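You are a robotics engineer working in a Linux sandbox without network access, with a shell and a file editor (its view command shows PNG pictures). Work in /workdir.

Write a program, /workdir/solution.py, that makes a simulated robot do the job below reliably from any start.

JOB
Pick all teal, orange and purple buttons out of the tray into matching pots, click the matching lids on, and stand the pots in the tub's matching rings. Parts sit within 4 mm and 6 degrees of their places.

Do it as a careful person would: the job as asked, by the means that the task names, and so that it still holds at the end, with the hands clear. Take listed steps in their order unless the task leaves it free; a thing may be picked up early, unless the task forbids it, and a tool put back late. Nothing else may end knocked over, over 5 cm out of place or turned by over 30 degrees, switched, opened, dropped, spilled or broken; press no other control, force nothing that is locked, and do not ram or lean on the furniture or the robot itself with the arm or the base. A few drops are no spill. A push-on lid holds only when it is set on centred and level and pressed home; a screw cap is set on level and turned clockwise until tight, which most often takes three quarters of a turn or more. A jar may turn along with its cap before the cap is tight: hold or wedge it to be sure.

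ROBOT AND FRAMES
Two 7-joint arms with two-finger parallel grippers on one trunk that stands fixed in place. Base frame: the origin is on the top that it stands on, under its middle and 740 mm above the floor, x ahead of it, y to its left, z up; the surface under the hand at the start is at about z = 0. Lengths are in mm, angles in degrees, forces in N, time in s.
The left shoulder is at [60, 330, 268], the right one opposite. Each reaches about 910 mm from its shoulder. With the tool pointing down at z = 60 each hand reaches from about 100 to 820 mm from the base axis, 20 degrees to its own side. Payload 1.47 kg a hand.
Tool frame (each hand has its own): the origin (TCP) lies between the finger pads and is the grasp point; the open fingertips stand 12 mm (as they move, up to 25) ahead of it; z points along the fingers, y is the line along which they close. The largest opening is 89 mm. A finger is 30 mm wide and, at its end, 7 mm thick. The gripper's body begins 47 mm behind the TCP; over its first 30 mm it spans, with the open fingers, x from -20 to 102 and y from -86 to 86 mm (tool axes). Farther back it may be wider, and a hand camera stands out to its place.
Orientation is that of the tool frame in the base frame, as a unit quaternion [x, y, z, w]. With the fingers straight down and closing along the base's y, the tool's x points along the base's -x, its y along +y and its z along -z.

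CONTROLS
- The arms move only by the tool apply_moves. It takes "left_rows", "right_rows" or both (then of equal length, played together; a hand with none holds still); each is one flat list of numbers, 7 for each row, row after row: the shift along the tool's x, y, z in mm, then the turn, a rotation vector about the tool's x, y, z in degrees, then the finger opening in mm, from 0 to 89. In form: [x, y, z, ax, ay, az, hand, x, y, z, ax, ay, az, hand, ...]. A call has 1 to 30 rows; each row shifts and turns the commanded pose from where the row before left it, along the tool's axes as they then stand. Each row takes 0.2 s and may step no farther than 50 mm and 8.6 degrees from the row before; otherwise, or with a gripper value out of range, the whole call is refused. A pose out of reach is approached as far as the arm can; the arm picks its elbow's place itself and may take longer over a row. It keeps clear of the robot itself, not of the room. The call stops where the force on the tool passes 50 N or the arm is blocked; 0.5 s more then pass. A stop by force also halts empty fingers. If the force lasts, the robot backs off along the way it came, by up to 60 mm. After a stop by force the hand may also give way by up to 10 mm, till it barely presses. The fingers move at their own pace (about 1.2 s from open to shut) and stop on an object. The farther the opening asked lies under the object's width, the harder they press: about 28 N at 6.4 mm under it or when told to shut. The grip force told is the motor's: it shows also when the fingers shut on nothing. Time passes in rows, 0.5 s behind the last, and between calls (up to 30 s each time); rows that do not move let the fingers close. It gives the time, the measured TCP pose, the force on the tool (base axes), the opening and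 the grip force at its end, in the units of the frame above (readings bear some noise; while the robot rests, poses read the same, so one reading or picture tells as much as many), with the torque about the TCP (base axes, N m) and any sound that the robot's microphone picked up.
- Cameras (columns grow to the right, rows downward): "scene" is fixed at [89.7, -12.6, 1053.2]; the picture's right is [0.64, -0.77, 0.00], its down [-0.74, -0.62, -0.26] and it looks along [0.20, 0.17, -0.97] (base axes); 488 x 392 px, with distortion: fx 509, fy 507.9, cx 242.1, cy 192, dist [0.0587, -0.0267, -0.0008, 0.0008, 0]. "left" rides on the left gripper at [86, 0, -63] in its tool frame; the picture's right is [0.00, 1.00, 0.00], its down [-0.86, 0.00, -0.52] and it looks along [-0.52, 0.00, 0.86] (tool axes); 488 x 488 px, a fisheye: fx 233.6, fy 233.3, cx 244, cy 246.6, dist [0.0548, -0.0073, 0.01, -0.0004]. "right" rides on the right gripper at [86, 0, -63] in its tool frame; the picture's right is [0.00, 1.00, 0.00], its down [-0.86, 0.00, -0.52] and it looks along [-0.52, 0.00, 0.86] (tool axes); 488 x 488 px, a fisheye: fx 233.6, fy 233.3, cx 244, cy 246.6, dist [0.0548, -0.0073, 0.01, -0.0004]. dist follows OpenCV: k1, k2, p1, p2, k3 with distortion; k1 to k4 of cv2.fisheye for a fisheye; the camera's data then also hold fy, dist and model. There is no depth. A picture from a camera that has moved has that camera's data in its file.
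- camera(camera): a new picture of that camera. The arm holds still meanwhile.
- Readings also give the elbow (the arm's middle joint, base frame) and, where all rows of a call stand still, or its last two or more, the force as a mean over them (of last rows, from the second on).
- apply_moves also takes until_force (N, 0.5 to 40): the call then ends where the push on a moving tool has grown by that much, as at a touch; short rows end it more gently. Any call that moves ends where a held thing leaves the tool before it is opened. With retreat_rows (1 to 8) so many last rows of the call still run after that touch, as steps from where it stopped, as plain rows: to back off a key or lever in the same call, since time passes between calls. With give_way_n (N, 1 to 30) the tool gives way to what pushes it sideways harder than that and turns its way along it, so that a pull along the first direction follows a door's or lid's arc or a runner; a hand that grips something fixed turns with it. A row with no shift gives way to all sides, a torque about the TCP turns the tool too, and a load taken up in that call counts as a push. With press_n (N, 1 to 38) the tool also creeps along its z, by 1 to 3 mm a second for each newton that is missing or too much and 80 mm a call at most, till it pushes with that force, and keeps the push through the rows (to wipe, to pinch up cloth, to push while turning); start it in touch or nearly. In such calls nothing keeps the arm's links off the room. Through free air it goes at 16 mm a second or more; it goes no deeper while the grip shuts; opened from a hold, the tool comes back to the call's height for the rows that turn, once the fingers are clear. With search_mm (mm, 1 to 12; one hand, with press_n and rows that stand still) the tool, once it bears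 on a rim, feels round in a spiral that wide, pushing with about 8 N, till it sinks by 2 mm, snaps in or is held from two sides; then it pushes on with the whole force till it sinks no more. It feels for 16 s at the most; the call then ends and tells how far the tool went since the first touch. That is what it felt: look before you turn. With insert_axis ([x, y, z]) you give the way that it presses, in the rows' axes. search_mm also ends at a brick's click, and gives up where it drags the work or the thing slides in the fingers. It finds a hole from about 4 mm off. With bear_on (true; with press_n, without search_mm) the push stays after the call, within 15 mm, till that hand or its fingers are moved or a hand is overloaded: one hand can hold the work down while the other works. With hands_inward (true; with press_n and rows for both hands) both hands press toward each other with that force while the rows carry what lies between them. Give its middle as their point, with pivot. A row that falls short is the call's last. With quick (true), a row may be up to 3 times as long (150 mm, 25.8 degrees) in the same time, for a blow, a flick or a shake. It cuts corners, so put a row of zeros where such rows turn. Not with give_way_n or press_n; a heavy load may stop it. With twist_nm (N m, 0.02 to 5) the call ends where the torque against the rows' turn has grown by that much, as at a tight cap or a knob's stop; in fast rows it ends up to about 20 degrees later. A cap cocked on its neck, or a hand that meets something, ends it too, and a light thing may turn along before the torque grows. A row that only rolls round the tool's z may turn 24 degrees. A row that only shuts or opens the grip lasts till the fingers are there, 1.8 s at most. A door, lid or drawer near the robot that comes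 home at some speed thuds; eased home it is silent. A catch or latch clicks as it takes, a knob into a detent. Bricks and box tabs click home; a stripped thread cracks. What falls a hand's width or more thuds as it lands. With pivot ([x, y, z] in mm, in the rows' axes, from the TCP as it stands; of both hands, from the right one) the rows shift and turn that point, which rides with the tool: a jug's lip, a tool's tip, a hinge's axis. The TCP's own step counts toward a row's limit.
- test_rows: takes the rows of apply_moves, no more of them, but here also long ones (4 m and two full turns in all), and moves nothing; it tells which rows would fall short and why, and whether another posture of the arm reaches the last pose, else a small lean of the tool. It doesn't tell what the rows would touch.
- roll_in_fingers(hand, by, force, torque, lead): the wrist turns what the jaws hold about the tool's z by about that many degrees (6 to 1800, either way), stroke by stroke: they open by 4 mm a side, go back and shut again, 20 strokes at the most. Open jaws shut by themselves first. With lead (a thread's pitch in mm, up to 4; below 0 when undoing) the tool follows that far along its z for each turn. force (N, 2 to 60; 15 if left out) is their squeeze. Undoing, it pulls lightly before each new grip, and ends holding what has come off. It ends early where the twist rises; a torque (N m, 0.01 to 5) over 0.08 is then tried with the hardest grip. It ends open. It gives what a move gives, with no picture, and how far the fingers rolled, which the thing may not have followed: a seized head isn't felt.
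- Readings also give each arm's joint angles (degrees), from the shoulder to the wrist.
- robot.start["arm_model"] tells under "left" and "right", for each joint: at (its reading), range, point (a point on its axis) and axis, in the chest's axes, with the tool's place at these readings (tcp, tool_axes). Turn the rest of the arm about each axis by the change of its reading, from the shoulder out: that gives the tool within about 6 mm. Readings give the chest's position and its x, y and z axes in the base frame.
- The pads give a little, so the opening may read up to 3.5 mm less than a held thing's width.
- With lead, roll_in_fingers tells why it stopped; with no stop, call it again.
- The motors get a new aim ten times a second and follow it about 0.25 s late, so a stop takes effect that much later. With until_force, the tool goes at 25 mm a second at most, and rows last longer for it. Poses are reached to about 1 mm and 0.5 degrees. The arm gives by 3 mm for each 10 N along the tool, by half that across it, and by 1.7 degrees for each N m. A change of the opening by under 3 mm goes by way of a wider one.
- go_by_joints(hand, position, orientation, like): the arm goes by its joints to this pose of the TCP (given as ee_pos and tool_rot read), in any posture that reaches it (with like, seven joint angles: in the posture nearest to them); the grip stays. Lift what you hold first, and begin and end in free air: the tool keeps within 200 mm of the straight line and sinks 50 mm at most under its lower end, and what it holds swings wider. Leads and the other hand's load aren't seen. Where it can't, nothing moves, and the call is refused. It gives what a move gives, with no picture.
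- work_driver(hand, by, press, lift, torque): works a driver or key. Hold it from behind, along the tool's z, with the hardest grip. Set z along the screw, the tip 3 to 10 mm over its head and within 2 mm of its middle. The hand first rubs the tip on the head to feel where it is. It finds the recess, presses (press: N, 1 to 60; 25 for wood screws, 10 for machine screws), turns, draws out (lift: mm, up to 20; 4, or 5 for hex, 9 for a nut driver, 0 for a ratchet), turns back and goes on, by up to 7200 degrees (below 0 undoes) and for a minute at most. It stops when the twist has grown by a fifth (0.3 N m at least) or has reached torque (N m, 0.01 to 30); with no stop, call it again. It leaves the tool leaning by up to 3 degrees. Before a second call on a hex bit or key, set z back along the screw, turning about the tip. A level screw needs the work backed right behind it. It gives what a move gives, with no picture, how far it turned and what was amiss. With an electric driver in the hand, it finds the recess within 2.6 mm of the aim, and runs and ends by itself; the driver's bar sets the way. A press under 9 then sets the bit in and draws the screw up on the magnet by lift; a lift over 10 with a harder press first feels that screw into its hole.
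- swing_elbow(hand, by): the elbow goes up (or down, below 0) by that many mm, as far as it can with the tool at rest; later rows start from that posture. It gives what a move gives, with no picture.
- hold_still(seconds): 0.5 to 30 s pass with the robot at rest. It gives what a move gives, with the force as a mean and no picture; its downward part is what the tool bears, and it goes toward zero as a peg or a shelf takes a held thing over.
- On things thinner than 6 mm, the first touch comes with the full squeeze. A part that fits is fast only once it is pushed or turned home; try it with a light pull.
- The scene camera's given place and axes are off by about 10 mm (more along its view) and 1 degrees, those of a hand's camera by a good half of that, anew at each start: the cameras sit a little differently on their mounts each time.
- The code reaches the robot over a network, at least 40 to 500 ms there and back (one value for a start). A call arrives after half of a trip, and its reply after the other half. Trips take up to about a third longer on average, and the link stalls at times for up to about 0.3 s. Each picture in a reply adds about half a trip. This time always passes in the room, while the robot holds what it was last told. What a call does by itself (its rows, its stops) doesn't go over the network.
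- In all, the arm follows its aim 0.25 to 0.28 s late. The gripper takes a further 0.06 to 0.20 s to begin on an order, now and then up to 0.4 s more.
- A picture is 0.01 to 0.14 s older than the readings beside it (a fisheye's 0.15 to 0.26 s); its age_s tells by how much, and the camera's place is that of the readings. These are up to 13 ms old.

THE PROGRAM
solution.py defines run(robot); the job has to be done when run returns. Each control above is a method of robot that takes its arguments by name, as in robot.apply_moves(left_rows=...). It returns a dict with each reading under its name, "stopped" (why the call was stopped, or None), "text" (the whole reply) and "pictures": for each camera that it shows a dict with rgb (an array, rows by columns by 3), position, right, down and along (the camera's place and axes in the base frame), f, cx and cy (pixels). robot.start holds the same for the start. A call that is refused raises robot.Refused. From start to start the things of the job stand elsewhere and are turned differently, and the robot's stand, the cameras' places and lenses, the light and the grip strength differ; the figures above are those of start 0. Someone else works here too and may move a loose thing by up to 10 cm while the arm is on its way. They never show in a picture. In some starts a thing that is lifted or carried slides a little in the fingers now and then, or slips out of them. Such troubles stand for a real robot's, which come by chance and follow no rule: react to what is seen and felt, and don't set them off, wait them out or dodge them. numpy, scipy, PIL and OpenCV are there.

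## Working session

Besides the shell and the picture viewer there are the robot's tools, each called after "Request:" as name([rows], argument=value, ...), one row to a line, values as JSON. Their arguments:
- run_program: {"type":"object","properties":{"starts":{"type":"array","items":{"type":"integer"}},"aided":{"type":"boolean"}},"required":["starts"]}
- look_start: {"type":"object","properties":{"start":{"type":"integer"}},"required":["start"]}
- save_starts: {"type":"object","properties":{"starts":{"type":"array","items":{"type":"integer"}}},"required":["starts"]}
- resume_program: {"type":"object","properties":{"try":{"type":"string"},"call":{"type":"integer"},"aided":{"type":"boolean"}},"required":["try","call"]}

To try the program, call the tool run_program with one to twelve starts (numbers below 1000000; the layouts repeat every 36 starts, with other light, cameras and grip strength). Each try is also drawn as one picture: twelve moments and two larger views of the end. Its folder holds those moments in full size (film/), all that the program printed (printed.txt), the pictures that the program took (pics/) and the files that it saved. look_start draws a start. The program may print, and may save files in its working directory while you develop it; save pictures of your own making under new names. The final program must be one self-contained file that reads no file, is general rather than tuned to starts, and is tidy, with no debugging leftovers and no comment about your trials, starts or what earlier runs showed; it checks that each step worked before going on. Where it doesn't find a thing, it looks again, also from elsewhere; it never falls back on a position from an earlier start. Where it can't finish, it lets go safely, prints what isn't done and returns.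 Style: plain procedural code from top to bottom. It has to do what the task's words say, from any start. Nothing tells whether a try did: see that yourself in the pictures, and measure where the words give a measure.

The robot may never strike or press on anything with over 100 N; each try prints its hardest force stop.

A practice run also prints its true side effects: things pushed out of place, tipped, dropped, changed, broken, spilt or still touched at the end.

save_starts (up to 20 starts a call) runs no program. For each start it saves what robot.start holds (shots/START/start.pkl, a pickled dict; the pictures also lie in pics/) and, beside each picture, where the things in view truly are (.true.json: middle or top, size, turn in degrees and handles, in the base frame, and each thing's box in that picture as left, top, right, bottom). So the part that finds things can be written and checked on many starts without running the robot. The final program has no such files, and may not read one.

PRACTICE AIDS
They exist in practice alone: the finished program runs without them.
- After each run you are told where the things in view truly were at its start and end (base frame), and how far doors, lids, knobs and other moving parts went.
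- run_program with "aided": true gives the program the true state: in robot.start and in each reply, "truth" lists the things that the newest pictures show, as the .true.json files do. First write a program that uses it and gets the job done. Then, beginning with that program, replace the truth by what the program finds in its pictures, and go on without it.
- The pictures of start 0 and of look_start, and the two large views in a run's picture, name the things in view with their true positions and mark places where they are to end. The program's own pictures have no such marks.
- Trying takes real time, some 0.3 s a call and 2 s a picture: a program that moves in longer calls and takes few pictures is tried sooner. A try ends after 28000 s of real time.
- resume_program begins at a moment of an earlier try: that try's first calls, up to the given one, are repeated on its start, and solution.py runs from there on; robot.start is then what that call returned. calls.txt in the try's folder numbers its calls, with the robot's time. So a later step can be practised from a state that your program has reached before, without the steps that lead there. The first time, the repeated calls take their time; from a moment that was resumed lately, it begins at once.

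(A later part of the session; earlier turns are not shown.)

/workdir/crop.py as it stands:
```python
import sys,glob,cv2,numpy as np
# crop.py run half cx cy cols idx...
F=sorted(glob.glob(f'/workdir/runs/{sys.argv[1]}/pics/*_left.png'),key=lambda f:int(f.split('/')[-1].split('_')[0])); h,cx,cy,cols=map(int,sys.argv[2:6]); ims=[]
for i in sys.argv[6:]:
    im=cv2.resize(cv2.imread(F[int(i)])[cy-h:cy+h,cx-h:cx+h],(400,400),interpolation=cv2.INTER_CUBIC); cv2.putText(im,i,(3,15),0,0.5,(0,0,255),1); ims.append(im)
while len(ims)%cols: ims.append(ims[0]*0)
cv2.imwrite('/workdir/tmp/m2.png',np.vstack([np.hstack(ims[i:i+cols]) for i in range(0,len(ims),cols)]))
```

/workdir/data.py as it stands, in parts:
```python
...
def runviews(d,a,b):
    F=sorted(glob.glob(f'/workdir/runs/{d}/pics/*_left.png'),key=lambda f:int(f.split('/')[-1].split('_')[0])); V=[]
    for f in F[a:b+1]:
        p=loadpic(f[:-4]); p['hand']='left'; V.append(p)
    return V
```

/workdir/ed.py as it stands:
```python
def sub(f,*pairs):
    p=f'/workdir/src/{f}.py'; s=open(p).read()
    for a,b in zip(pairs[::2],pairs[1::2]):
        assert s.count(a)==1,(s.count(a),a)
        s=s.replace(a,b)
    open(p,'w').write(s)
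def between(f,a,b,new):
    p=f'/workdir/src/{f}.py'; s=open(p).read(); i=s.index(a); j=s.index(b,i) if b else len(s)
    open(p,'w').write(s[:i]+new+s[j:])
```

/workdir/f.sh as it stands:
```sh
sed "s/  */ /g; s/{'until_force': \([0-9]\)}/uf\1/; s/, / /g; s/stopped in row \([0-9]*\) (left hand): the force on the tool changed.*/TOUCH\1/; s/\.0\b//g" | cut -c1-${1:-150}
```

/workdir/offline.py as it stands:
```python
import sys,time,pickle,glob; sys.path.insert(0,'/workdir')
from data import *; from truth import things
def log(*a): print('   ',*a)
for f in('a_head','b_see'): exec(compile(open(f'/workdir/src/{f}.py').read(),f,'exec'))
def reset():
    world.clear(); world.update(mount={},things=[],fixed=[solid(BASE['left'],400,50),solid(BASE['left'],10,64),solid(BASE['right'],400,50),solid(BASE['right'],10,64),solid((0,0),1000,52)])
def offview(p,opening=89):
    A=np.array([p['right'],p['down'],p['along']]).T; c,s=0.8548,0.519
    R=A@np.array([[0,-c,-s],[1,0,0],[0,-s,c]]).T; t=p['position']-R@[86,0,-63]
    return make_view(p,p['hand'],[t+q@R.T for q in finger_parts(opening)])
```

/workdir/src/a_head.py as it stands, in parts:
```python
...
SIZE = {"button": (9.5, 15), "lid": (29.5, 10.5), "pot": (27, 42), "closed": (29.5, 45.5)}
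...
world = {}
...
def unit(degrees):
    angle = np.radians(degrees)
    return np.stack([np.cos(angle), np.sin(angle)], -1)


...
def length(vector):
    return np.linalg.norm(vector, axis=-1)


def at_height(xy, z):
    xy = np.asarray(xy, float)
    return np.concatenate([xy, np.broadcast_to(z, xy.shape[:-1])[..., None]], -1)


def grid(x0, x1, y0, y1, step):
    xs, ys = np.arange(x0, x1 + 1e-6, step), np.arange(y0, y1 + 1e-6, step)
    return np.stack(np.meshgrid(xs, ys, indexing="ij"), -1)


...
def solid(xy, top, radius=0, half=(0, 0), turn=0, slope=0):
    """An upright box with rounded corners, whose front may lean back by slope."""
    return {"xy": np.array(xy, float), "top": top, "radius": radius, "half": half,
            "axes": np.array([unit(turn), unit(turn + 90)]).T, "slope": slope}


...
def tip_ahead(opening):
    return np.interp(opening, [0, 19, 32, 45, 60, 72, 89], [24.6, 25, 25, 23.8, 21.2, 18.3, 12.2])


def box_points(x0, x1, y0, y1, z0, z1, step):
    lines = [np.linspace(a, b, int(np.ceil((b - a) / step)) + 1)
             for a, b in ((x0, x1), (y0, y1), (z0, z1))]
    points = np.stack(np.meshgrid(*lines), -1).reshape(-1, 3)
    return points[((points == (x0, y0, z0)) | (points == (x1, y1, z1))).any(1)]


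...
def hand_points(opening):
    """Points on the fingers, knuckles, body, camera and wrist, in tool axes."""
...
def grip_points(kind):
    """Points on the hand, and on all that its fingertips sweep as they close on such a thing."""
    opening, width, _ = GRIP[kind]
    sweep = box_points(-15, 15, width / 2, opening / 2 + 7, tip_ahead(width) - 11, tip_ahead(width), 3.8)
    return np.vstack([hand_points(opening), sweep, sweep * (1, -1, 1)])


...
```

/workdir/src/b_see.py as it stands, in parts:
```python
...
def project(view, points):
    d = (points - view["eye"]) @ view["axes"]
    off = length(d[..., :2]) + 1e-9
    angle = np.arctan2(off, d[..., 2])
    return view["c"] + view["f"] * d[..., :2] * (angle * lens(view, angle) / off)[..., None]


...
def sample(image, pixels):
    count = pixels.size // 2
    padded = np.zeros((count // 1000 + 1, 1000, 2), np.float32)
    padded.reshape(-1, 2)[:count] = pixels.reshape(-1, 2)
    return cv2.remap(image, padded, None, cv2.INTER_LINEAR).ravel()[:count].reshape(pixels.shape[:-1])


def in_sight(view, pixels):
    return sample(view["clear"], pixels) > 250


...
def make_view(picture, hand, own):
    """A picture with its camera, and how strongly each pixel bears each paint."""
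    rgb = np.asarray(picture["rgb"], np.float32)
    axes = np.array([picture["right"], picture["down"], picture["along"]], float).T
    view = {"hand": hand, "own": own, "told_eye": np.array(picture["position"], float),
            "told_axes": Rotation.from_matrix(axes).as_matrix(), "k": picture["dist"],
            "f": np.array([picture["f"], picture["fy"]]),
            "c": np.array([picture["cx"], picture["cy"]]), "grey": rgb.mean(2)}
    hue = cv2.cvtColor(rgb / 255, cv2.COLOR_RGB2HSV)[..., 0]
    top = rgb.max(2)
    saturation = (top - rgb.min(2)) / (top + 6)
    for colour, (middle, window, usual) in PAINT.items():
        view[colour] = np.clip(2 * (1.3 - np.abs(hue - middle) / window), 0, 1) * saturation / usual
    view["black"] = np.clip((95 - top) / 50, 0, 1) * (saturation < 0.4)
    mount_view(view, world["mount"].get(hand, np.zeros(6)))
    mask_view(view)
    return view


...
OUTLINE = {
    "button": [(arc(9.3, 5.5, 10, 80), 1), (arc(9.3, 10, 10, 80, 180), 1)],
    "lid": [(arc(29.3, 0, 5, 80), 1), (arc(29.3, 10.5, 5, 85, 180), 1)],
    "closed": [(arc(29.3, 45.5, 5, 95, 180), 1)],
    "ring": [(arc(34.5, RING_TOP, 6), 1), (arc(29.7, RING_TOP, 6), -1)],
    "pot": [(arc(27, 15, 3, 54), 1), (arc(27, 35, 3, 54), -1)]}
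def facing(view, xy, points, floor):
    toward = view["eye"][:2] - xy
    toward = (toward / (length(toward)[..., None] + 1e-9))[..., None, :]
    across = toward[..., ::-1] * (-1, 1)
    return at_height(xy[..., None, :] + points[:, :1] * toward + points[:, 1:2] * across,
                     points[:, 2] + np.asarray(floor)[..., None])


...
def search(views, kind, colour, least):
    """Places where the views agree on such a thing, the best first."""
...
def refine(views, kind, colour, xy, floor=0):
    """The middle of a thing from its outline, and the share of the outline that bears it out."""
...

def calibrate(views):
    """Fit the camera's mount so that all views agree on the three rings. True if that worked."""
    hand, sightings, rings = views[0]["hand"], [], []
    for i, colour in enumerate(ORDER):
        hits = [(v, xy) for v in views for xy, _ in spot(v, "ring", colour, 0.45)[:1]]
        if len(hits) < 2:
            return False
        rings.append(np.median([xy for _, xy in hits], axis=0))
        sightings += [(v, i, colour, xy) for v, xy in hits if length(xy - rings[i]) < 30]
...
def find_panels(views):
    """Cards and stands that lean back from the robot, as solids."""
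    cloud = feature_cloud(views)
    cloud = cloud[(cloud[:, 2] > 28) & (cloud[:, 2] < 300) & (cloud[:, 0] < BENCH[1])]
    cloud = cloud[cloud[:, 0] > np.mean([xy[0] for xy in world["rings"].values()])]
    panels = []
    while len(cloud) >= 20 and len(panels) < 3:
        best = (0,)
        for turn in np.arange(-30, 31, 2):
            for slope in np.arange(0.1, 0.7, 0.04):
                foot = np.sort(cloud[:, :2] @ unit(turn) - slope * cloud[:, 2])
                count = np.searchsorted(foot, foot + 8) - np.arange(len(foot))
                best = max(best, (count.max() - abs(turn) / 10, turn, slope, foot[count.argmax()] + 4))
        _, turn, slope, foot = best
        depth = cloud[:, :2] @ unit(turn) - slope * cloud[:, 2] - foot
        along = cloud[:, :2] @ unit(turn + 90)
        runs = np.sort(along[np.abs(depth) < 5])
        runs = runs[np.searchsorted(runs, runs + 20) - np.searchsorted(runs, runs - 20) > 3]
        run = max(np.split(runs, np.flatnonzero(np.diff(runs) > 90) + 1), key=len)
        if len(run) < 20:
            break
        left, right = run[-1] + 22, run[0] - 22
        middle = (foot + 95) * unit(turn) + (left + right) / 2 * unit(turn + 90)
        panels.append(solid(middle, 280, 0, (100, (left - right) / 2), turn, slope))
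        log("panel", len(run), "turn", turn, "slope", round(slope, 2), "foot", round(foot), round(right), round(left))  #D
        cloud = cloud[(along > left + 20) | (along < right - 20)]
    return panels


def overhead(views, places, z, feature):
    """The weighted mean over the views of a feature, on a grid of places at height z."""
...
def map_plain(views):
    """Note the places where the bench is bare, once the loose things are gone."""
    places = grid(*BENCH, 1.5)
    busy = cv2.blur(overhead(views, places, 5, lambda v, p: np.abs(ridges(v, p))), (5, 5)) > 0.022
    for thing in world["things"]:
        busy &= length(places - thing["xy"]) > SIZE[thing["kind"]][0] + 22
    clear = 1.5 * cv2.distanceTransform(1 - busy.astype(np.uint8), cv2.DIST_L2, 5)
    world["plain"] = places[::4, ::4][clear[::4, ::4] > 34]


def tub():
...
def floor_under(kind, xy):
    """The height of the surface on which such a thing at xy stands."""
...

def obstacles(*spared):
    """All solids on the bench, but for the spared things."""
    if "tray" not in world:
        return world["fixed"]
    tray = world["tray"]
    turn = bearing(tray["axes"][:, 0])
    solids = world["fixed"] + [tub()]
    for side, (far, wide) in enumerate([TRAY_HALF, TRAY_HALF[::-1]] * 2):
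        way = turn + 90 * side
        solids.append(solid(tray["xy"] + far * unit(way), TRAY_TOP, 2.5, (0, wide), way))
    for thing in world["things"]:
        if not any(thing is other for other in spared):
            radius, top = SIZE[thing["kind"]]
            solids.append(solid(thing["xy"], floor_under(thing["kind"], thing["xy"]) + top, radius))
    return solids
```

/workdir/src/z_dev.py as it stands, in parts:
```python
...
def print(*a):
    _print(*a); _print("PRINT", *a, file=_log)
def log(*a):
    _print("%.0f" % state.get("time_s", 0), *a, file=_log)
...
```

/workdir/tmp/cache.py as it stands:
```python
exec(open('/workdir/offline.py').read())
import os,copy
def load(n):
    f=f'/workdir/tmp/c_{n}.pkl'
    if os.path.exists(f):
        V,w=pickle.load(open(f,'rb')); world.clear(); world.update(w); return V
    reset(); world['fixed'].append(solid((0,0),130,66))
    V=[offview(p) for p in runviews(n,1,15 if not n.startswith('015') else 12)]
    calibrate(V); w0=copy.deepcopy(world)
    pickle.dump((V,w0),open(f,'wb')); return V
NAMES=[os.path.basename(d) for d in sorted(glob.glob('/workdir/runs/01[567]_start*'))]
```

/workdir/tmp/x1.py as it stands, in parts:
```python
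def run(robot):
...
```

Request:
run_program(starts=[16])

```text
start 16: the program ran to its end; ended at 48 s after 80 calls; force stops 0; side effects: none; picture: runs/019_start16/film.png
truly, at the start (base frame, mm): order tub middle [445.0, 120.0, 12.0], turned -90.0 degrees; teal button pot middle [374.0, 305.0, 21.0], turned -93.0 degrees; teal coat button middle [315.0, 14.0, 11.0], turned 20.0 degrees; teal coat button middle [141.0, 106.0, 7.0], turned 112.0 degrees; teal coat button middle [372.0, -55.0, 7.0], turned -114.0 degrees; teal coat button middle [442.0, 280.0, 7.0], turned 97.0 degrees; orange button pot middle [475.0, 347.0, 21.0], turned -86.0 degrees; orange coat button middle [248.0, -45.0, 7.0], turned 12.0 degrees; orange coat button middle [123.0, 13.0, 7.0], turned -108.0 degrees; orange coat button middle [157.0, 153.0, 7.0], turned -94.0 degrees; orange coat button middle [148.0, 57.0, 7.0], turned -72.0 degrees; purple button pot middle [291.0, 330.0, 21.0], turned -64.0 degrees; purple coat button middle [157.0, 273.0, 7.0], turned -111.0 degrees; purple coat button middle [149.0, 319.0, 7.0], turned -124.0 degrees; purple coat button middle [340.0, 112.0, 11.0], turned 75.0 degrees; teal snap lid middle [286.0, -157.0, 5.0], turned -62.0 degrees
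truly, at the end (base frame, mm): order tub middle [445.0, 120.0, 12.0], turned -90.0 degrees; teal button pot middle [374.0, 305.0, 21.0], turned -93.0 degrees; teal coat button middle [315.0, 14.0, 11.0], turned 20.0 degrees; teal coat button middle [141.0, 106.0, 7.0], turned 112.0 degrees; teal coat button middle [372.0, -55.0, 7.0], turned -114.0 degrees; teal coat button middle [442.0, 280.0, 7.0], turned 97.0 degrees; orange button pot middle [475.0, 347.0, 21.0], turned -86.0 degrees; orange coat button middle [248.0, -45.0, 7.0], turned 12.0 degrees; orange coat button middle [123.0, 13.0, 7.0], turned -108.0 degrees; orange coat button middle [157.0, 153.0, 7.0], turned -94.0 degrees; orange coat button middle [148.0, 57.0, 7.0], turned -72.0 degrees; purple button pot middle [291.0, 330.0, 21.0], turned -64.0 degrees; purple coat button middle [157.0, 273.0, 7.0], turned -111.0 degrees; purple coat button middle [149.0, 319.0, 7.0], turned -124.0 degrees; purple coat button middle [340.0, 112.0, 11.0], turned 75.0 degrees; teal snap lid middle [286.0, -157.0, 5.0], turned -62.0 degrees
0 32 lean -35  tw0:84B tw20:102B tw-20:102B tw40:123B
0 32 lean -30  tw0:81B tw20:102B tw-20:102B tw40:123B tw60:135B
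0 32 lean -25  tw0:87B tw20:102B
0 32 lean -20  tw0:96B tw20:99B
0 32 lean 30  tw150:123B tw120:135B tw-150:120B
0 32 lean 45  tw150:114B tw120:135B tw-150:114B
0 32 lean 60  tw150:114B tw-150:114B
0 10 lean -35  tw0:84B tw20:102B tw-20:102B tw40:123B
0 10 lean -30  tw0:81B tw20:102B tw-20:102B tw40:123B tw60:135B
0 10 lean -25  tw0:87B tw20:102B
0 10 lean -20  tw0:96B tw20:99B
0 10 lean 30  tw150:123B tw120:135B tw-150:120B
0 10 lean 45  tw150:114B tw120:135B tw-150:114B
0 10 lean 60  tw150:114B tw-150:114B
-50 32 lean -30  tw0:84B tw20:102B tw-20:81B tw40:120B tw60:129B
-50 32 lean 45  tw150:99B tw120:126B tw-150:111B
-100 32 lean -30  tw0:>150B tw20:>150B tw-20:>150B tw40:108B tw60:117B
-100 32 lean 45  tw150:>150B tw120:126B tw-150:>150B
50 32 lean -30  tw0:87B tw20:87B tw-20:102B tw40:108B tw60:126B
50 32 lean 45  tw150:114B tw120:132B tw-150:99B
```

```bash
cd /workdir && grep " panel \| stand " runs/018_start37/log.txt | head -3; grep -h "locate pic .* purple pot" runs/018_start63/log.txt | head -3 | ./f.sh; grep -B1 -m1 "locate pic .* purple pot" runs/018_start63/log.txt | head -1; echo 43; grep -B13 -m1 "does not sit" runs/018_start43/log.txt | ./f.sh 135; echo 67;  grep -B12 -m1 "does not sit" runs/018_start67/log.txt | ./f.sh 135; grep -h "locate pic .* ring" runs/018_start67/log.txt | tail -4 | ./f.sh 135
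```

```text
74 panel 722 turn 0 slope 0.58 foot 528 -103 354
74 stand [474. 648.] [198.  18.] 0
280 locate pic 52 purple pot fit 0.00 share 0.00 shift [0. 0.] ERR prior [ 0.6 -0.9] best [ 0.6 -0.9] found [ 0.6 -0.9] z 21 tilt 0
336 locate pic 68 purple pot fit 0.00 share 0.00 shift [0. 0.] ERR prior [ 0.4 -0.9] best [ 0.4 -0.9] found [ 0.4 -0.9] z 21 tilt 0
389 locate pic 84 purple pot fit 0.00 share 0.00 shift [0. 0.] ERR prior [ 0.5 -1. ] best [ 0.5 -1. ] found [ 0.5 -1. ] z 21 tilt 0
280 over [ 223.  370.   42. -108.   20.] twist -122.0 room 27.4 margin 18.0
43
601 . l 3 [462.2 211.6 88.7 243.6 -0.4] w 58.8 Fz 0.1 [2 3 13 138 -2 38 -98] 
604 . l 13 [456.7 36.3 103.7 233.3 0.2] w 58.8 Fz 0.4 [14 15 22 121 -7 45 -84] 
604 over [ 457. 36. 54. -127. 0.] twist -90 room 8.8 margin 61
604 locate pic 122 orange pot fit 0.48 share 0.50 shift [-0. 0.5] ERR prior [0. 0.4] best [-0.1 1.1] found [-0. 0.9] z 74 tilt 1
604 locate pic 122 orange ring fit 1.00 share 0.38 shift [0.3 1. ] ERR prior [ 0. -0.4] best [1.5 0.6] found [0.3 0.7] z 12 tilt 0
607 . l 4 uf4 [456.5 35.7 75.8 233.3 0.3] w 58.8 Fz -1 [15 18 21 122 -9 41 -83] 
608 . l 11 uf3 [456.8 34.8 67.3 233.3 0.3] w 58.8 Fz -0.6 [15 19 21 122 -10 39 -82] TOUCH6
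626 . l 5 {'press_n': 8 'search_mm': 5} [460.4 39 54.1 233.4 -0] w 58.8 Fz 9.4 [15 21 20 122 -12 38 -82] ['the left tool went since the
626 ring height -0.2
628 . l 1 [460.2 39.1 54.3 233.4 -0.1] w 69.7 Fz 0.3 [15 21 20 122 -12 38 -82] 
630 . l 3 [460.2 39.3 96.1 233.4 -0] w 69.7 Fz -0.5 [14 16 22 121 -8 44 -84] 
630 locate pic 123 orange closed fit 1.00 share 1.00 shift [-5.2 -1. ]
631 . l 3 [461 39.9 130 233.4 -0.1] w 69.7 Fz -0.2 [13 12 23 119 -6 49 -85] 
PRINT Looking again: the orange pot does not sit in its ring
67
743 . l 12 [436.4 52.1 101.1 63.3 0.1] w 58.3 Fz -0.7 [12 11 24 127 -6 42 104] 
743 over [438. 51. 53. 63. 0.] twist 100 room 7.1 margin 51
743 locate pic 111 purple pot fit 0.55 share 0.50 shift [ 0.4 -0.7] ERR prior [-0.5 0.3] best [ 0.4 -0.1] found [-0.1 -0.4] z 73 tilt 0
743 locate pic 111 purple ring fit 1.00 share 0.38 shift [-0.7 -0.2] ERR prior [-0. -0.7] best [ 0.3 -1.1] found [-0.7 -0.9] z 12 tilt 
745 . l 4 uf4 [437.6 49.5 74.6 63.3 0.1] w 58.3 Fz -0.1 [13 14 23 127 -9 39 106] 
747 . l 11 uf3 [439.3 49.6 65.6 63.3 0.1] w 58.3 Fz 1 [14 16 22 127 -10 37 107] TOUCH6
765 . l 5 {'press_n': 8 'search_mm': 5} [438.8 55.6 52.1 63.5 -0.2] w 58.3 Fz 9 [14 17 21 128 -10 35 106] ['the left tool went since th
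765 ring height -0.5
767 . l 1 [439 55.3 52.4 63.6 0] w 70.4 Fz 0.5 [15 17 20 128 -10 35 107] 
768 . l 3 [438.8 58.5 95.2 63.6 0] w 70.4 Fz 0.7 [13 11 22 127 -6 41 103] 
768 locate pic 112 purple closed fit 1.00 share 1.00 shift [ 7.4 -0.6]
770 . l 3 [439.5 58.3 131.3 63.6 0] w 70.4 Fz -0.1 [13 7 22 125 -3 47 102] 
PRINT Looking again: the purple pot does not sit in its ring
1408 locate pic 248 purple ring fit 0.21 share 0.30 shift [-5.3 1.7] ERR prior [ 5.1 -0.3] best [ 6.1 -0.6] found [-0.1 1.4] z 12 tilt 
1489 locate pic 265 purple ring fit 0.21 share 0.27 shift [-5.2 1.5] ERR prior [ 5.1 -0.3] best [ 6.5 -3.2] found [-0.1 1.2] z 12 tilt 
1569 locate pic 282 purple ring fit 0.19 share 0.28 shift [-5.2 1.6] ERR prior [ 5.1 -0.3] best [6. 0.8] found [-0.1 1.3] z 12 tilt 0
1650 locate pic 299 purple ring fit 0.38 share 0.37 shift [-5. 1.5] ERR prior [ 5.1 -0.3] best [3.1 0.2] found [0.1 1.3] z 12 tilt 0
```

```bash
cd /workdir && python3 - <<'E'
import json,glob
S={}
for f in glob.glob('shots/*/pics/*.true.json'):
    for t in json.load(open(f))['things']:
        if t['name'] in('leaflet',) or 'stand' in t['name'] or 'rack' in t['name']: S[(int(f.split('/')[1]),t['name'])]=(t['centre'],t['size'],t['yaw'])
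for k in sorted(S)[:8]: print(k,S[k])
E
cat > tmp/t5.py <<'E'
exec(open('/workdir/tmp/cache.py').read())
ims=[]
for n in ['018_start37','018_start43','018_start47','018_start60','018_start68','018_start62']:
    V=load(n); P=find_panels(V)[0]; ax=P['axes']; foot=P['xy']@ax[:,0]-95; mid=P['xy']@ax[:,1]
    g=grid(10,250,mid-300,mid+300,1.); pts=at_height((foot+P['slope']*g[...,:1])*ax[:,0]+g[...,1:]*ax[:,1],g[...,0])
    tot=0;w=1e-6
    for v in V:
        px=project(v,pts); ok=in_sight(v,px)*(np.abs(v['eye'][:2]@ax[:,1]-g[...,1])<260); tot=tot+ok*sample(v['grey'],px); w=w+ok
    im=np.dstack([tot/w]*3).astype(np.uint8)
    for k in(-1,1): im[:25,int(300+k*P['half'][1])]=(0,0,255)
    ims.append(im[::-1,::-1])
cv2.imwrite('/workdir/tmp/m.png',np.vstack([np.hstack(ims[i:i+2]) for i in (0,2,4)]))
E
python3 tmp/t5.py | grep panel
```

```text
    panel 718 turn 0 slope 0.58 foot 528 -103 354
    panel 988 turn 0 slope 0.58 foot 522 -223 215
    panel 120 turn 0 slope 0.58 foot 467 427 636
    panel 558 turn 0 slope 0.58 foot 529 -128 307
    panel 36 turn 0 slope 0.58 foot 469 443 612
    panel 1622 turn 0 slope 0.58 foot 477 -16 444
    panel 679 turn 0 slope 0.58 foot 527 -203 243
    panel 68 turn 0 slope 0.58 foot 469 428 636
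    panel 796 turn 0 slope 0.58 foot 522 -199 246
```

View /workdir/tmp/m.png

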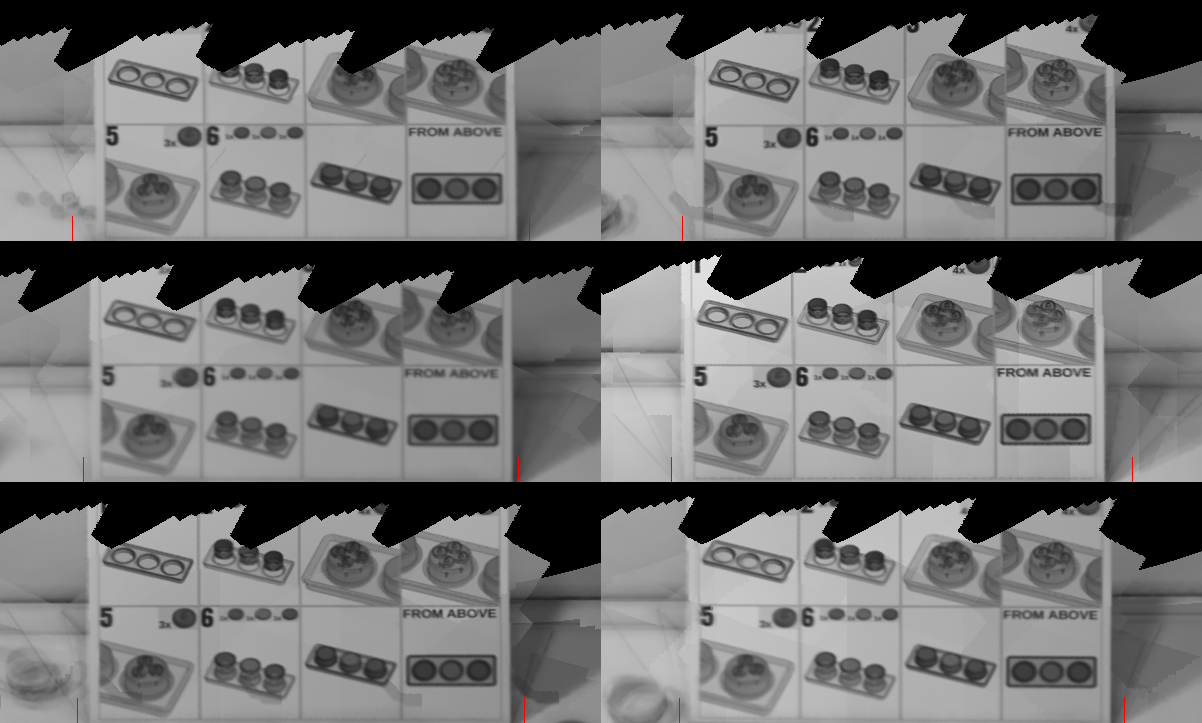

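```bash
cd /workdir && grep -B3 -m1 "load slipped" runs/018_start46/log.txt | ./f.sh 260; grep -n "PRINT\|PICK .* \(lid\|pot\)\|SET DOWN\|thing .* \(lid\|closed\)" runs/018_start46/log.txt | tail -32 | ./f.sh 75 | cut -d: -f2- | tr '\n' ';'; echo; grep -B7 -m1 "teal lid did not" runs/018_start46/log.txt | ./f.sh 330 | cut -c1-330; echo 67;  grep -B8 -m1 "teal lid did not" runs/018_start67/log.txt | ./f.sh 420
```

```text
384 . l 4 [348.1 -199.5 80.6 198.6 0.2] w 58.4 Fz -0.3 [43 37 22 93 -16 53 -89] 
387 . l 22 [310.1 142.5 90.5 264.3 0.4] w 42.8 Fz -0.1 [26 -16 11 159 5 36 -63] stopped in row 12 (left hand): the held thing left the tool; the commanded pose is now the measured one ['stopped in row 12 (left hand): the held thing left the tool; the commanded
388 . l 3 [310.5 141.5 132.5 264.2 0.4] w 42.8 Fz 0.1 [26 -23 10 156 6 46 -63] 
PRINT Looking again: the load slipped from the fingers
365 PICK teal lid [ 348. -202.];PRINT Looking again: the load slipped from the fingers;431 thing teal lid [289. 113.] 0.95 err [-1.3 0.2];431 thing orange lid [358. -80.] 0.89 ;431 thing purple lid [464. -88.] 0.97 ;431 PICK orange lid [358. -80.];454 SET DOWN lid [357. -80.];PRINT Looking again: the orange lid is not where it was;509 thing teal lid [288. 113.] 0.96 err [-1.5 0.5];509 thing orange lid [359. -78.] 0.94 ;509 thing purple lid [464. -88.] 0.95 ;509 PICK purple lid [464. -88.];543 PICK teal lid [288. 113.];583 SET DOWN lid [289. 119.];PRINT Looking again: the teal lid did not click on;637 thing teal lid [293. 102.] 0.80 err [-2.1 -2.4];637 thing orange lid [359. -79.] 0.75 ;637 thing purple closed [289. 294.] 1.03 ;637 PICK orange lid [359. -79.];674 PICK teal lid [293. 102.];714 SET DOWN lid [294. 103.];PRINT While setting down: something stands where the load was to be set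;722 SET DOWN lid [160. 128.];PRINT Looking again: the teal lid did not click on;776 thing teal lid [163. 127.] 1.00 err [-0.9 -0.7];776 thing purple closed [288. 294.] 1.04 ;823 thing teal lid [163. 127.] 1.00 err [-1.4 -0.8];823 thing purple closed [288. 294.] 1.02 ;868 thing teal lid [163. 127.] 1.00 err [-1.5 -0.7];868 thing purple closed [289. 294.] 0.99 ;PRINT Giving up: a pot a lid or the tub is not to be seen;PRINT Not done: the teal lid is not on; the orange lid is not on; the t;
583 SET DOWN lid [289. 119.]
586 . l 11 [297.7 110.3 79.9 267.7 0] w 59.4 Fz -0.3 [22 -12 21 157 8 35 -55] 
586 over [295. 111. 25. -93. 0.] twist -50 room 20.4 margin 101
588 . l 5 uf4 [293.7 110.8 45.1 267.2 -0.2] w 59.4 Fz 0.2 [21 -6 22 159 4 26 -52] 
590 . l 9 uf3 [295.4 111.1 28.1 267.2 0] w 59.4 Fz 1.2 [20 -1 22 159 2 22 -51] TOUCH9
591 . l 1 [295.2 111.2 28.1 267.2 0] w 70.9 Fz -1.1 [20 -1 22 159 2 22 -51] 
593 . l 4 [295 110.9 100.1 267.2 0.2] w 70.9 Fz 0.2 [23 -17 20 157 9 39 -56] 
PRINT Looking again: the teal lid did not click on
67
519 . l 3 [383.6 343.2 105.9 -75.9 1.1] w 58.1 Fz 0.3 [0 -16 -2 156 0 40 -79] 
519 SET DOWN lid [373. -68.]
522 . l 13 [375.9 -66.9 76.3 228.3 -0.2] w 58.1 Fz -0.3 [32 20 20 118 -10 42 -72] 
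522 over [ 377. -69. 22. -132. 0.] twist -80 room 19.3 margin 71
525 . l 5 uf4 [377.4 -69.3 41.9 227.8 0.2] w 58.1 Fz -1.2 [33 24 18 119 -12 37 -71] 
527 . l 9 uf3 [377.4 -69.2 26.6 228.4 -0.2] w 58.1 Fz -0.1 [33 27 18 118 -14 36 -70] TOUCH8
528 . l 1 [377.4 -69.2 26.5 228.4 -0.2] w 71.1 Fz -0.5 [33 27 18 118 -14 36 -70] 
530 . l 4 [377 -69.9 99.8 228.4 0.2] w 71.1 Fz 0.2 [31 18 21 117 -9 45 -73] 
PRINT Looking again: the teal lid did not click on
```

```bash
cd /workdir && for s in 46 67; do echo == $s; grep -B7 "lid height" runs/018_start$s/log.txt | grep -v " over \|PICK" | sed 's/ERR prior.*found/E/; s/\[[-0-9]*, [-0-9]*, [-0-9]*, [-0-9]*, [-0-9]*, [-0-9]*, [-0-9]*\]//' | ./f.sh 250 | awk -v RS='--\n' '!/snap/' | head -15; done; grep -B2 -A1 "locate pic .* orange lid" runs/018_start46/log.txt | grep locate | ./f.sh 150; grep -h "lid height" runs/018*/log.txt | cut -d' ' -f4- | cut -c1-18 | tr '\n' ';'
```

```text
== 46
559 locate pic 105 teal lid fit 0.83 share 0.38 shift [-8.9 6.8] E [-15.4 6.5] z 89 tilt 13
559 locate pic 105 teal pot fit 0.96 share 1.00 shift [0.7 1.8] E [-0. 1.3] z 21 tilt 0
562 . l 5 uf4 [381.2 316.8 69.3 -22.6 0.1] w 59.4 Fz -0.1 
562 . l 2 uf4 [379.7 315.6 70.1 -23.1 -0.2] w 59.4 Fz -0.4 
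564 . l 7 uf3 [380.4 315.3 63.4 -23.1 -0] w 59.4 Fz 0.7 TOUCH5
581 . l 5 {'press_n': 16 'search_mm': 5} [375.9 317.9 60.8 -24.2 -1.3] w 59.4 Fz 8.2 ['the left tool went since the first touch: [-4.9 3 -2]']
581 lid height 3.4 

692 . l 18 [368.1 315.4 99.2 -22.7 -0.1] w 57.4 Fz 0 
692 locate pic 125 teal lid fit 0.96 share 0.24 shift [-4.7 0.6] E [-2.6 0.3] z 90 tilt 15
692 locate pic 125 teal pot fit 0.98 share 1.00 shift [0.4 2. ] E [-0.7 1.4] z 21 tilt 0
694 . l 4 uf4 [371 312.6 69.3 -22.7 0.3] w 57.4 Fz -0.1 
696 . l 6 uf3 [372.1 313.1 61.8 -22.1 -0] w 57.4 Fz -0.7 TOUCH6
713 . l 5 {'press_n': 16 'search_mm': 5} [368.4 310.1 59 -22.1 0.1] w 57.4 Fz 9.2 ['the left tool went since the first touch: [-4.5 -3.2 -1.1]']
713 lid height 1.3 
== 67
494 locate pic 79 teal lid fit 1.00 share 0.31 shift [2.3 3.1] E [2.8 3. ] z 78 tilt 0
494 locate pic 79 teal pot fit 1.00 share 0.97 shift [0.1 0.1] E [-0.6 0. ] z 21 tilt 0
496 . l 4 uf4 [384.2 342.6 69.1 -78.2 0.2] w 58.1 Fz -0.2 
498 . l 2 uf4 [385.5 343.9 70.4 -78.2 -0.3] w 58.1 Fz 0.1 
499 . l 2 uf4 [384.7 343.9 70.3 -78.1 0.1] w 58.1 Fz -0.2 
500 . l 6 uf3 [383.4 344.1 67.3 -78.2 0.1] w 58.1 Fz 0.7 TOUCH4
518 . l 5 {'press_n': 16 'search_mm': 5} [384.9 344.3 61.5 -76 1] w 58.1 Fz 6.9 ['the left tool went since the first touch: [1.3 0.4 -5.5]']
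518 lid height 3.5 

440 locate pic 83 orange lid fit 1.00 share 0.65 shift [0.6 0.9]
452 locate pic 84 orange lid fit 0.84 share 0.21 shift [-16.7 -0.1]
648 locate pic 121 orange lid fit 1.00 share 0.65 shift [1. 1.1]
661 locate pic 122 orange lid fit 0.95 share 0.41 shift [-1.7 2.7]
661 locate pic 122 orange pot fit 0.82 share 0.97 shift [2.3 0.5] ERR prior [-0.5 1. ] best [-0.5 1. ] found [1.8 1.5] z 21 tilt 0
-0.1 snapheard: sn;0.1 snapheard: sna;0.4 snapheard: sna;-0.1 snapheard: sn;0.5 snapheard: sna;0.1 snapheard: sna;-0.2 snapheard: sn;3.4 ;0.4 snapheard: sna;1.3 ;0.0 snapheard: sna;0.0 snapheard: sna;0.2 snapheard: sna;3.5 ;0.1 snapheard: sna;0.1 snapheard: sna;-0.0 snapheard: sn;0.3 snapheard: sna;-0.1 snapheard: sn;0.3 snapheard: sna;
```

```bash
cd /workdir && python3 crop.py 018_start46 190 244 290 4 84 105 122 125 && cp tmp/m2.png tmp/a.png && python3 crop.py 018_start67 190 244 290 1 79 && cp tmp/m2.png tmp/b.png && python3 crop.py 018_start46 190 244 220 3 83 128 129 && python3 -c "
import cv2,numpy as np
cv2.imwrite('/workdir/tmp/m.png',cv2.resize(np.vstack([cv2.imread('/workdir/tmp/a.png'),np.hstack([cv2.imread('/workdir/tmp/b.png'),cv2.imread('/workdir/tmp/m2.png')])]),None,fx=.85,fy=.85,interpolation=cv2.INTER_AREA))"; grep -h "locate pic .* lid" runs/01[678]*/log.txt | awk '{printf "%s/%s ", $8,$10}' | tr ' ' '\n' | awk -F/ '$2<0.6' | tr '\n' ' '
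```

```text
0.99/0.53 0.75/0.38 1.00/0.59 1.00/0.46 1.00/0.56 1.00/0.44 1.00/0.50 0.70/0.46 1.00/0.38 1.00/0.59 1.00/0.57 0.84/0.21 1.00/0.41 0.83/0.38 0.95/0.41 1.00/0.41 0.96/0.24 0.94/0.56 1.00/0.53 1.00/0.31 1.00/0.40 1.00/0.34 1.00/0.43 1.00/0.40 0.80/0.41 
```

View /workdir/tmp/m.png

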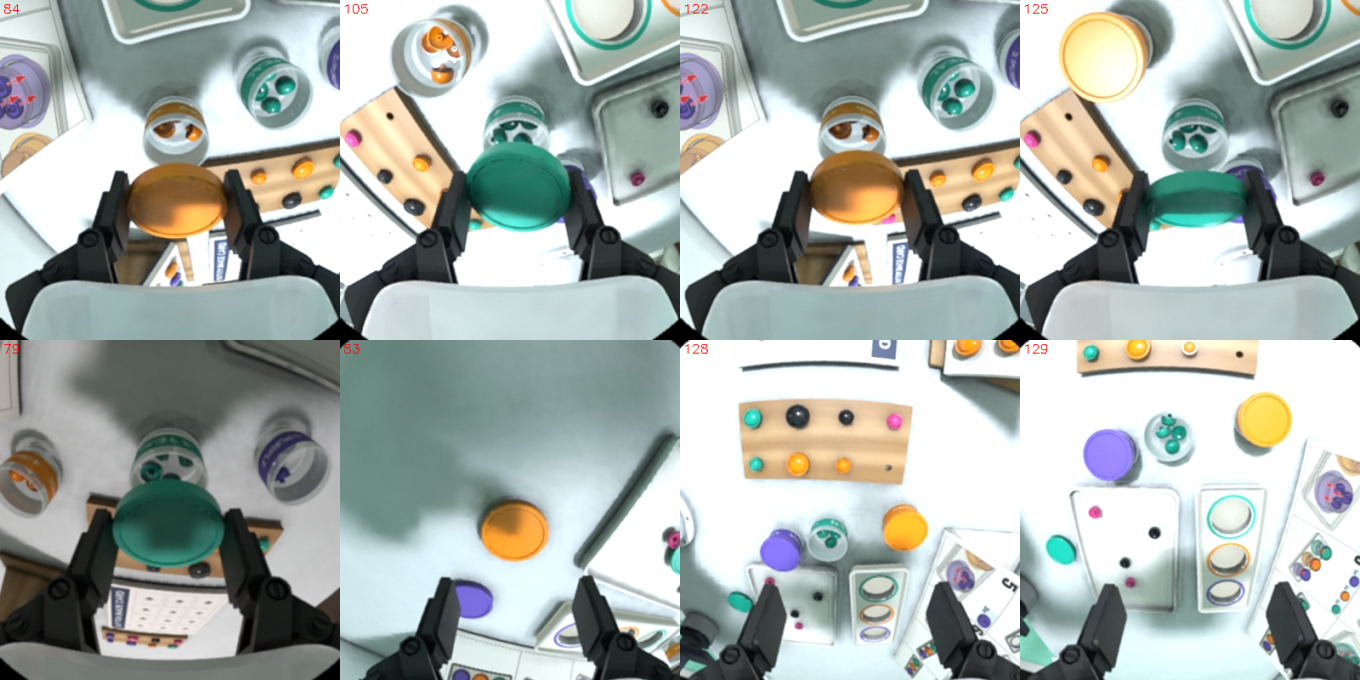

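```bash
cd /workdir && python3 - <<'E'
from ed import *
sub('a_head','''    sweep = box_points(-15, 15, width / 2, opening / 2 + 7, tip_ahead(width) - 11, tip_ahead(width), 3.8)
    return np.vstack([hand_points(opening), sweep, sweep * (1, -1, 1)])''','''    y, z = opening / 2 + 7, tip_ahead(width)
    return np.vstack([hand_points(opening), box_points(-15, 15, -y, y, z - 10, z, 3.4)])''',
'''    saturation = (top - rgb.min(2)) / (top + 6)
''','''    saturation = (top - rgb.min(2)) / (top + 6)
    # Where the picture is too bright, paints look pale and orange looks yellow.
    saturation *= np.interp(top, [235, 252], [1, 1.4])
    hue[(top > 238) & (hue > 30) & (hue < 62)] = 30
''')
sub('b_see','''        left, right = run[-1] + 22, run[0] - 22
''','''        # The panel ends just outside its outermost printed lines.
        face = grid(25, 150, run[0] - 22, run[-1] + 22, 1)
        places = (foot + slope * face[..., :1]) * unit(turn) + face[..., 1:] * unit(turn + 90)
        lines = face[0, np.median(overhead(views, places, face[..., 0], ridges), 0) < -0.025, 1]
        left = np.clip(lines.max(initial=run[-1] - 8) + 13, None, run[-1] + 22)
        right = np.clip(lines.min(initial=run[0] + 8) - 13, run[0] - 22, None)
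''',
'''def calibrate(views):''','''def slide_along(view, kind, colour, xy, floor, way):
    """How far along a way from xy a thing's outline fits best, and how well its worse arc fits there."""
    shifts = np.arange(-10, 10.1, 0.25)
    fits = []
    for points, side in OUTLINE[kind]:
        outward = 1.3 * side * points * (1, 1, 0) / length(points[0, :2])
        inner, outer = (project(view, facing(view, xy + shifts[:, None] * way, edge, floor))
                        for edge in (points - outward, points + outward))
        ok = in_sight(view, inner) & in_sight(view, outer)
        drop = np.clip(sample(view[colour], inner) - sample(view[colour], outer), 0, 0.7)
        fits.append((drop * ok).sum(1) / np.maximum(ok.sum(1), 1))
    total = np.sum(fits, 0)
    weight = np.clip(total - 0.75 * total.max(), 1e-9, None) * (np.abs(shifts - shifts[total.argmax()]) < 3)
    return weight @ shifts / weight.sum(), np.min(fits, 0)[total.argmax()]


def calibrate(views):''',
'TRAY_TOP, 2.5, (0, wide), way)','TRAY_TOP, 2, (0, wide), way)',
'''    for thing in world["things"]:
        if not any(thing is other for other in spared):
            radius, top = SIZE[thing["kind"]]
            solids.append(solid(thing["xy"], floor_under(thing["kind"], thing["xy"]) + top, radius))
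    return solids
''','''    return solids + [body(thing) for thing in world["things"] if not any(thing is other for other in spared)]
''',
'''def obstacles(*spared):''','''def body(thing):
    radius, top = SIZE[thing["kind"]]
    return solid(thing["xy"], floor_under(thing["kind"], thing["xy"]) + top, radius)


def obstacles(*spared):''')
E
cat > tmp/t6.py <<'E'
exec(open('/workdir/tmp/cache.py').read())
import re
for n in ['018_start37','018_start43','018_start47','018_start60','018_start68','018_start62']:
    V=load(n); find_panels(V)
out={}
for d in sorted(glob.glob('runs/01[678]_start*')):
    n=d[5:]; L=open(d+'/log.txt').read().split('\n'); reset()
    c=[l for l in L if ' calibrate ' in l][0]; world['mount']['left']=np.array(re.search(r'\[(.*?)\]',c)[1].split(),float)
    for a,b in zip(L,L[1:]):
        m=re.search(r'locate pic (\d+) (\w+) (lid|pot) ',a)
        if not m or not (f'locate pic {m[1]} ' in b or (n,m[1])==('018_start46','84')): continue
        p=runviews(n,int(m[1]),int(m[1]))[0]; A=np.array([p['right'],p['down'],p['along']]).T; cc,s=0.8548,0.519
        R=A@np.array([[0,-cc,-s],[1,0,0],[0,-s,cc]]).T; t=p['position']-R@[86,0,-63]; v=offview(p,58.3); kind=m[3]
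        foot=t[2]-(22.7 if kind=='lid' else 50.5); xy=(t+R[:,2]*(17 if kind=='lid' else 29))[:2]
        sh,q=slide_along(v,kind,m[2],xy,foot,R[:2,0]); o,share=refine([v],kind,m[2],xy+sh*R[:2,0],foot)
        out.setdefault(kind,[]).append('%s/%s%s %.1f q%.2f|%.1f'%(n[9:],m[1],m[2][0],sh,q,((o-xy)@R[:2,:2])[0]))
for k in out: print(k,'; '.join(out[k]))
E
python3 tmp/t6.py | grep -v "panel [0-9][0-9] \|panel 1[0-9][0-9] "
```

```text
    panel 718 turn 0 slope 0.58 foot 528 -103 354
    panel 988 turn 0 slope 0.58 foot 522 -223 215
    panel 558 turn 0 slope 0.58 foot 529 -128 307
    panel 1622 turn 0 slope 0.58 foot 477 -16 444
    panel 679 turn 0 slope 0.58 foot 527 -203 243
    panel 796 turn 0 slope 0.58 foot 522 -199 246Traceback (most recent call last):
  File "<stdin>", line 2, in <module>
  File "/workdir/ed.py", line 4, in sub
    assert s.count(a)==1,(s.count(a),a)
           ^^^^^^^^^^^^^
AssertionError: (0, '    saturation = (top - rgb.min(2)) / (top + 6)\n')
Traceback (most recent call last):
  File "/workdir/tmp/t6.py", line 15, in <module>
    sh,q=slide_along(v,kind,m[2],xy,foot,R[:2,0]); o,share=refine([v],kind,m[2],xy+sh*R[:2,0],foot)
         ^^^^^^^^^^^
NameError: name 'slide_along' is not defined
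```

```bash
cd /workdir && python3 - <<'E'
from ed import *
sub('a_head','''    sweep = box_points(-15, 15, width / 2, opening / 2 + 7, tip_ahead(width) - 11, tip_ahead(width), 3.8)
    return np.vstack([hand_points(opening), sweep, sweep * (1, -1, 1)])''','''    y, z = opening / 2 + 7, tip_ahead(width)
    return np.vstack([hand_points(opening), box_points(-15, 15, -y, y, z - 10, z, 3.4)])''')
sub('b_see','''    saturation = (top - rgb.min(2)) / (top + 6)
''','''    saturation = (top - rgb.min(2)) / (top + 6)
    # Where the picture is too bright, paints look pale and orange looks yellow.
    saturation *= np.interp(top, [235, 252], [1, 1.4])
    hue[(top > 238) & (hue > 30) & (hue < 62)] = 30
''','''        left, right = run[-1] + 22, run[0] - 22
''','''        # The panel ends just outside its outermost printed lines.
        face = grid(25, 150, run[0] - 22, run[-1] + 22, 1)
        places = (foot + slope * face[..., :1]) * unit(turn) + face[..., 1:] * unit(turn + 90)
        lines = face[0, np.median(overhead(views, places, face[..., 0], ridges), 0) < -0.025, 1]
        left = min(lines.max(initial=run[-1] - 8) + 13, run[-1] + 22)
        right = max(lines.min(initial=run[0] + 8) - 13, run[0] - 22)
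''',
'''def calibrate(views):''','''def slide_along(view, kind, colour, xy, floor, way):
    """How far along a way from xy a thing's outline fits best, and how well its worse arc fits there."""
    shifts = np.arange(-10, 10.1, 0.25)
    fits = []
    for points, side in OUTLINE[kind]:
        outward = 1.3 * side * points * (1, 1, 0) / length(points[0, :2])
        inner, outer = (project(view, facing(view, xy + shifts[:, None] * way, edge, floor))
                        for edge in (points - outward, points + outward))
        ok = in_sight(view, inner) & in_sight(view, outer)
        drop = np.clip(sample(view[colour], inner) - sample(view[colour], outer), 0, 0.7)
        fits.append((drop * ok).sum(1) / np.maximum(ok.sum(1), 1))
    total = np.sum(fits, 0)
    weight = np.clip(total - 0.75 * total.max(), 1e-9, None) * (np.abs(shifts - shifts[total.argmax()]) < 3)
    return weight @ shifts / weight.sum(), np.min(fits, 0)[total.argmax()]


def calibrate(views):''',
'TRAY_TOP, 2.5, (0, wide), way)','TRAY_TOP, 2, (0, wide), way)',
'''    for thing in world["things"]:
        if not any(thing is other for other in spared):
            radius, top = SIZE[thing["kind"]]
            solids.append(solid(thing["xy"], floor_under(thing["kind"], thing["xy"]) + top, radius))
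    return solids
''','''    return solids + [body(thing) for thing in world["things"] if not any(thing is other for other in spared)]
''',
'''def obstacles(*spared):''','''def body(thing):
    radius, top = SIZE[thing["kind"]]
    return solid(thing["xy"], floor_under(thing["kind"], thing["xy"]) + top, radius)


def obstacles(*spared):''')
sub('b_see','''    saturation *= np.interp(top, [235, 252], [1, 1.4])''','''    saturation *= 1 + 0.4 * np.clip((top - 235) / 17, 0, 1)''')
E
rm tmp/c_*.pkl; python3 tmp/t6.py | grep -v "panel [0-9][0-9] \|panel 1[0-9][0-9] \|calibr"
```

```text
    panel 718 turn 0 slope 0.58 foot 528 -103 337
    panel 988 turn 0 slope 0.58 foot 522 -223 206
    panel 558 turn 0 slope 0.58 foot 529 -128 300
    panel 1618 turn 0 slope 0.58 foot 477 -6 444
    panel 679 turn 0 slope 0.58 foot 527 -203 234
    panel 796 turn 0 slope 0.58 foot 522 -199 237
lid 0/63t -0.2 q0.53|-0.5; 0/66o -0.7 q0.37|-0.6; 0/69p 0.2 q0.57|0.3; 2/68t -0.3 q0.47|-0.3; 2/71o 2.6 q0.43|2.9; 2/75p -0.1 q0.47|0.1; 42/83t -0.5 q0.41|-0.4; 42/86o -4.7 q0.26|-4.7; 42/89p 1.3 q0.52|0.9; 43/110t -0.2 q0.41|-0.1; 43/113o -0.6 q0.48|-0.5; 43/116p 0.2 q0.43|0.7; 46/84o -10.0 q0.03|-11.5; 46/101p -3.5 q0.54|-3.5; 46/105t 2.9 q0.10|2.5; 46/122o -1.8 q0.31|-1.0; 46/125t -5.3 q0.03|-5.7; 60/66t -0.7 q0.44|-0.7; 60/69o -0.6 q0.33|-0.5; 60/72p 0.5 q0.32|0.6; 67/79t 5.1 q0.02|2.9; 67/96o -1.5 q0.52|-1.5; 67/99p -0.4 q0.20|0.7; 67/102t -0.3 q0.60|-0.5; 68/114t -0.7 q0.20|-1.0; 68/117o -2.5 q0.29|-2.5; 68/121p -0.5 q0.60|-0.5
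pot 0/72t -1.0 q0.07|-1.2; 0/75o -0.9 q0.03|-0.9; 0/78p -0.7 q0.04|-0.8; 2/78t -1.5 q0.00|-1.6; 2/81o -2.6 q0.01|-2.7; 2/84p 0.1 q0.00|-0.1; 42/92t -2.4 q0.06|-2.6; 42/95o 1.8 q0.03|1.7; 42/98p -1.2 q0.02|-1.2; 43/119t -1.6 q0.04|-1.8; 43/122o -0.6 q0.03|-0.7; 43/140p -0.7 q0.03|-0.9; 43/143o 1.1 q0.02|0.9; 43/160o 2.0 q0.03|1.8; 43/194o -0.8 q0.03|-1.0; 43/228o -1.2 q0.01|-1.4; 43/245o -0.3 q0.01|-0.5; 43/262o 0.6 q0.01|0.5; 43/279o -2.1 q0.01|-2.2; 60/75t -1.1 q0.05|-1.2; 60/78o 0.1 q0.00|0.0; 60/81p -0.2 q0.00|-0.3; 67/105t -0.3 q0.01|-0.5; 67/108o 0.3 q0.02|0.2; 67/111p -1.2 q0.03|-1.3; 67/129p 0.0 q0.02|-0.2; 67/146p -2.2 q0.03|-2.4; 67/163p -1.6 q0.00|-1.7; 67/180p -1.9 q0.02|-2.1; 67/197p -1.1 q0.03|-1.3; 67/214p -1.9 q0.01|-2.0; 67/231p -0.9 q0.01|-1.1; 67/248p -1.4 q0.00|-1.5; 67/265p -1.2 q0.00|-1.3; 67/282p -3.2 q0.02|-3.3; 67/299p -1.3 q0.02|-1.5; 68/124t -2.5 q0.04|-2.9; 68/127o -1.0 q0.00|-1.1; 68/130p -0.9 q0.01|-1.0
```

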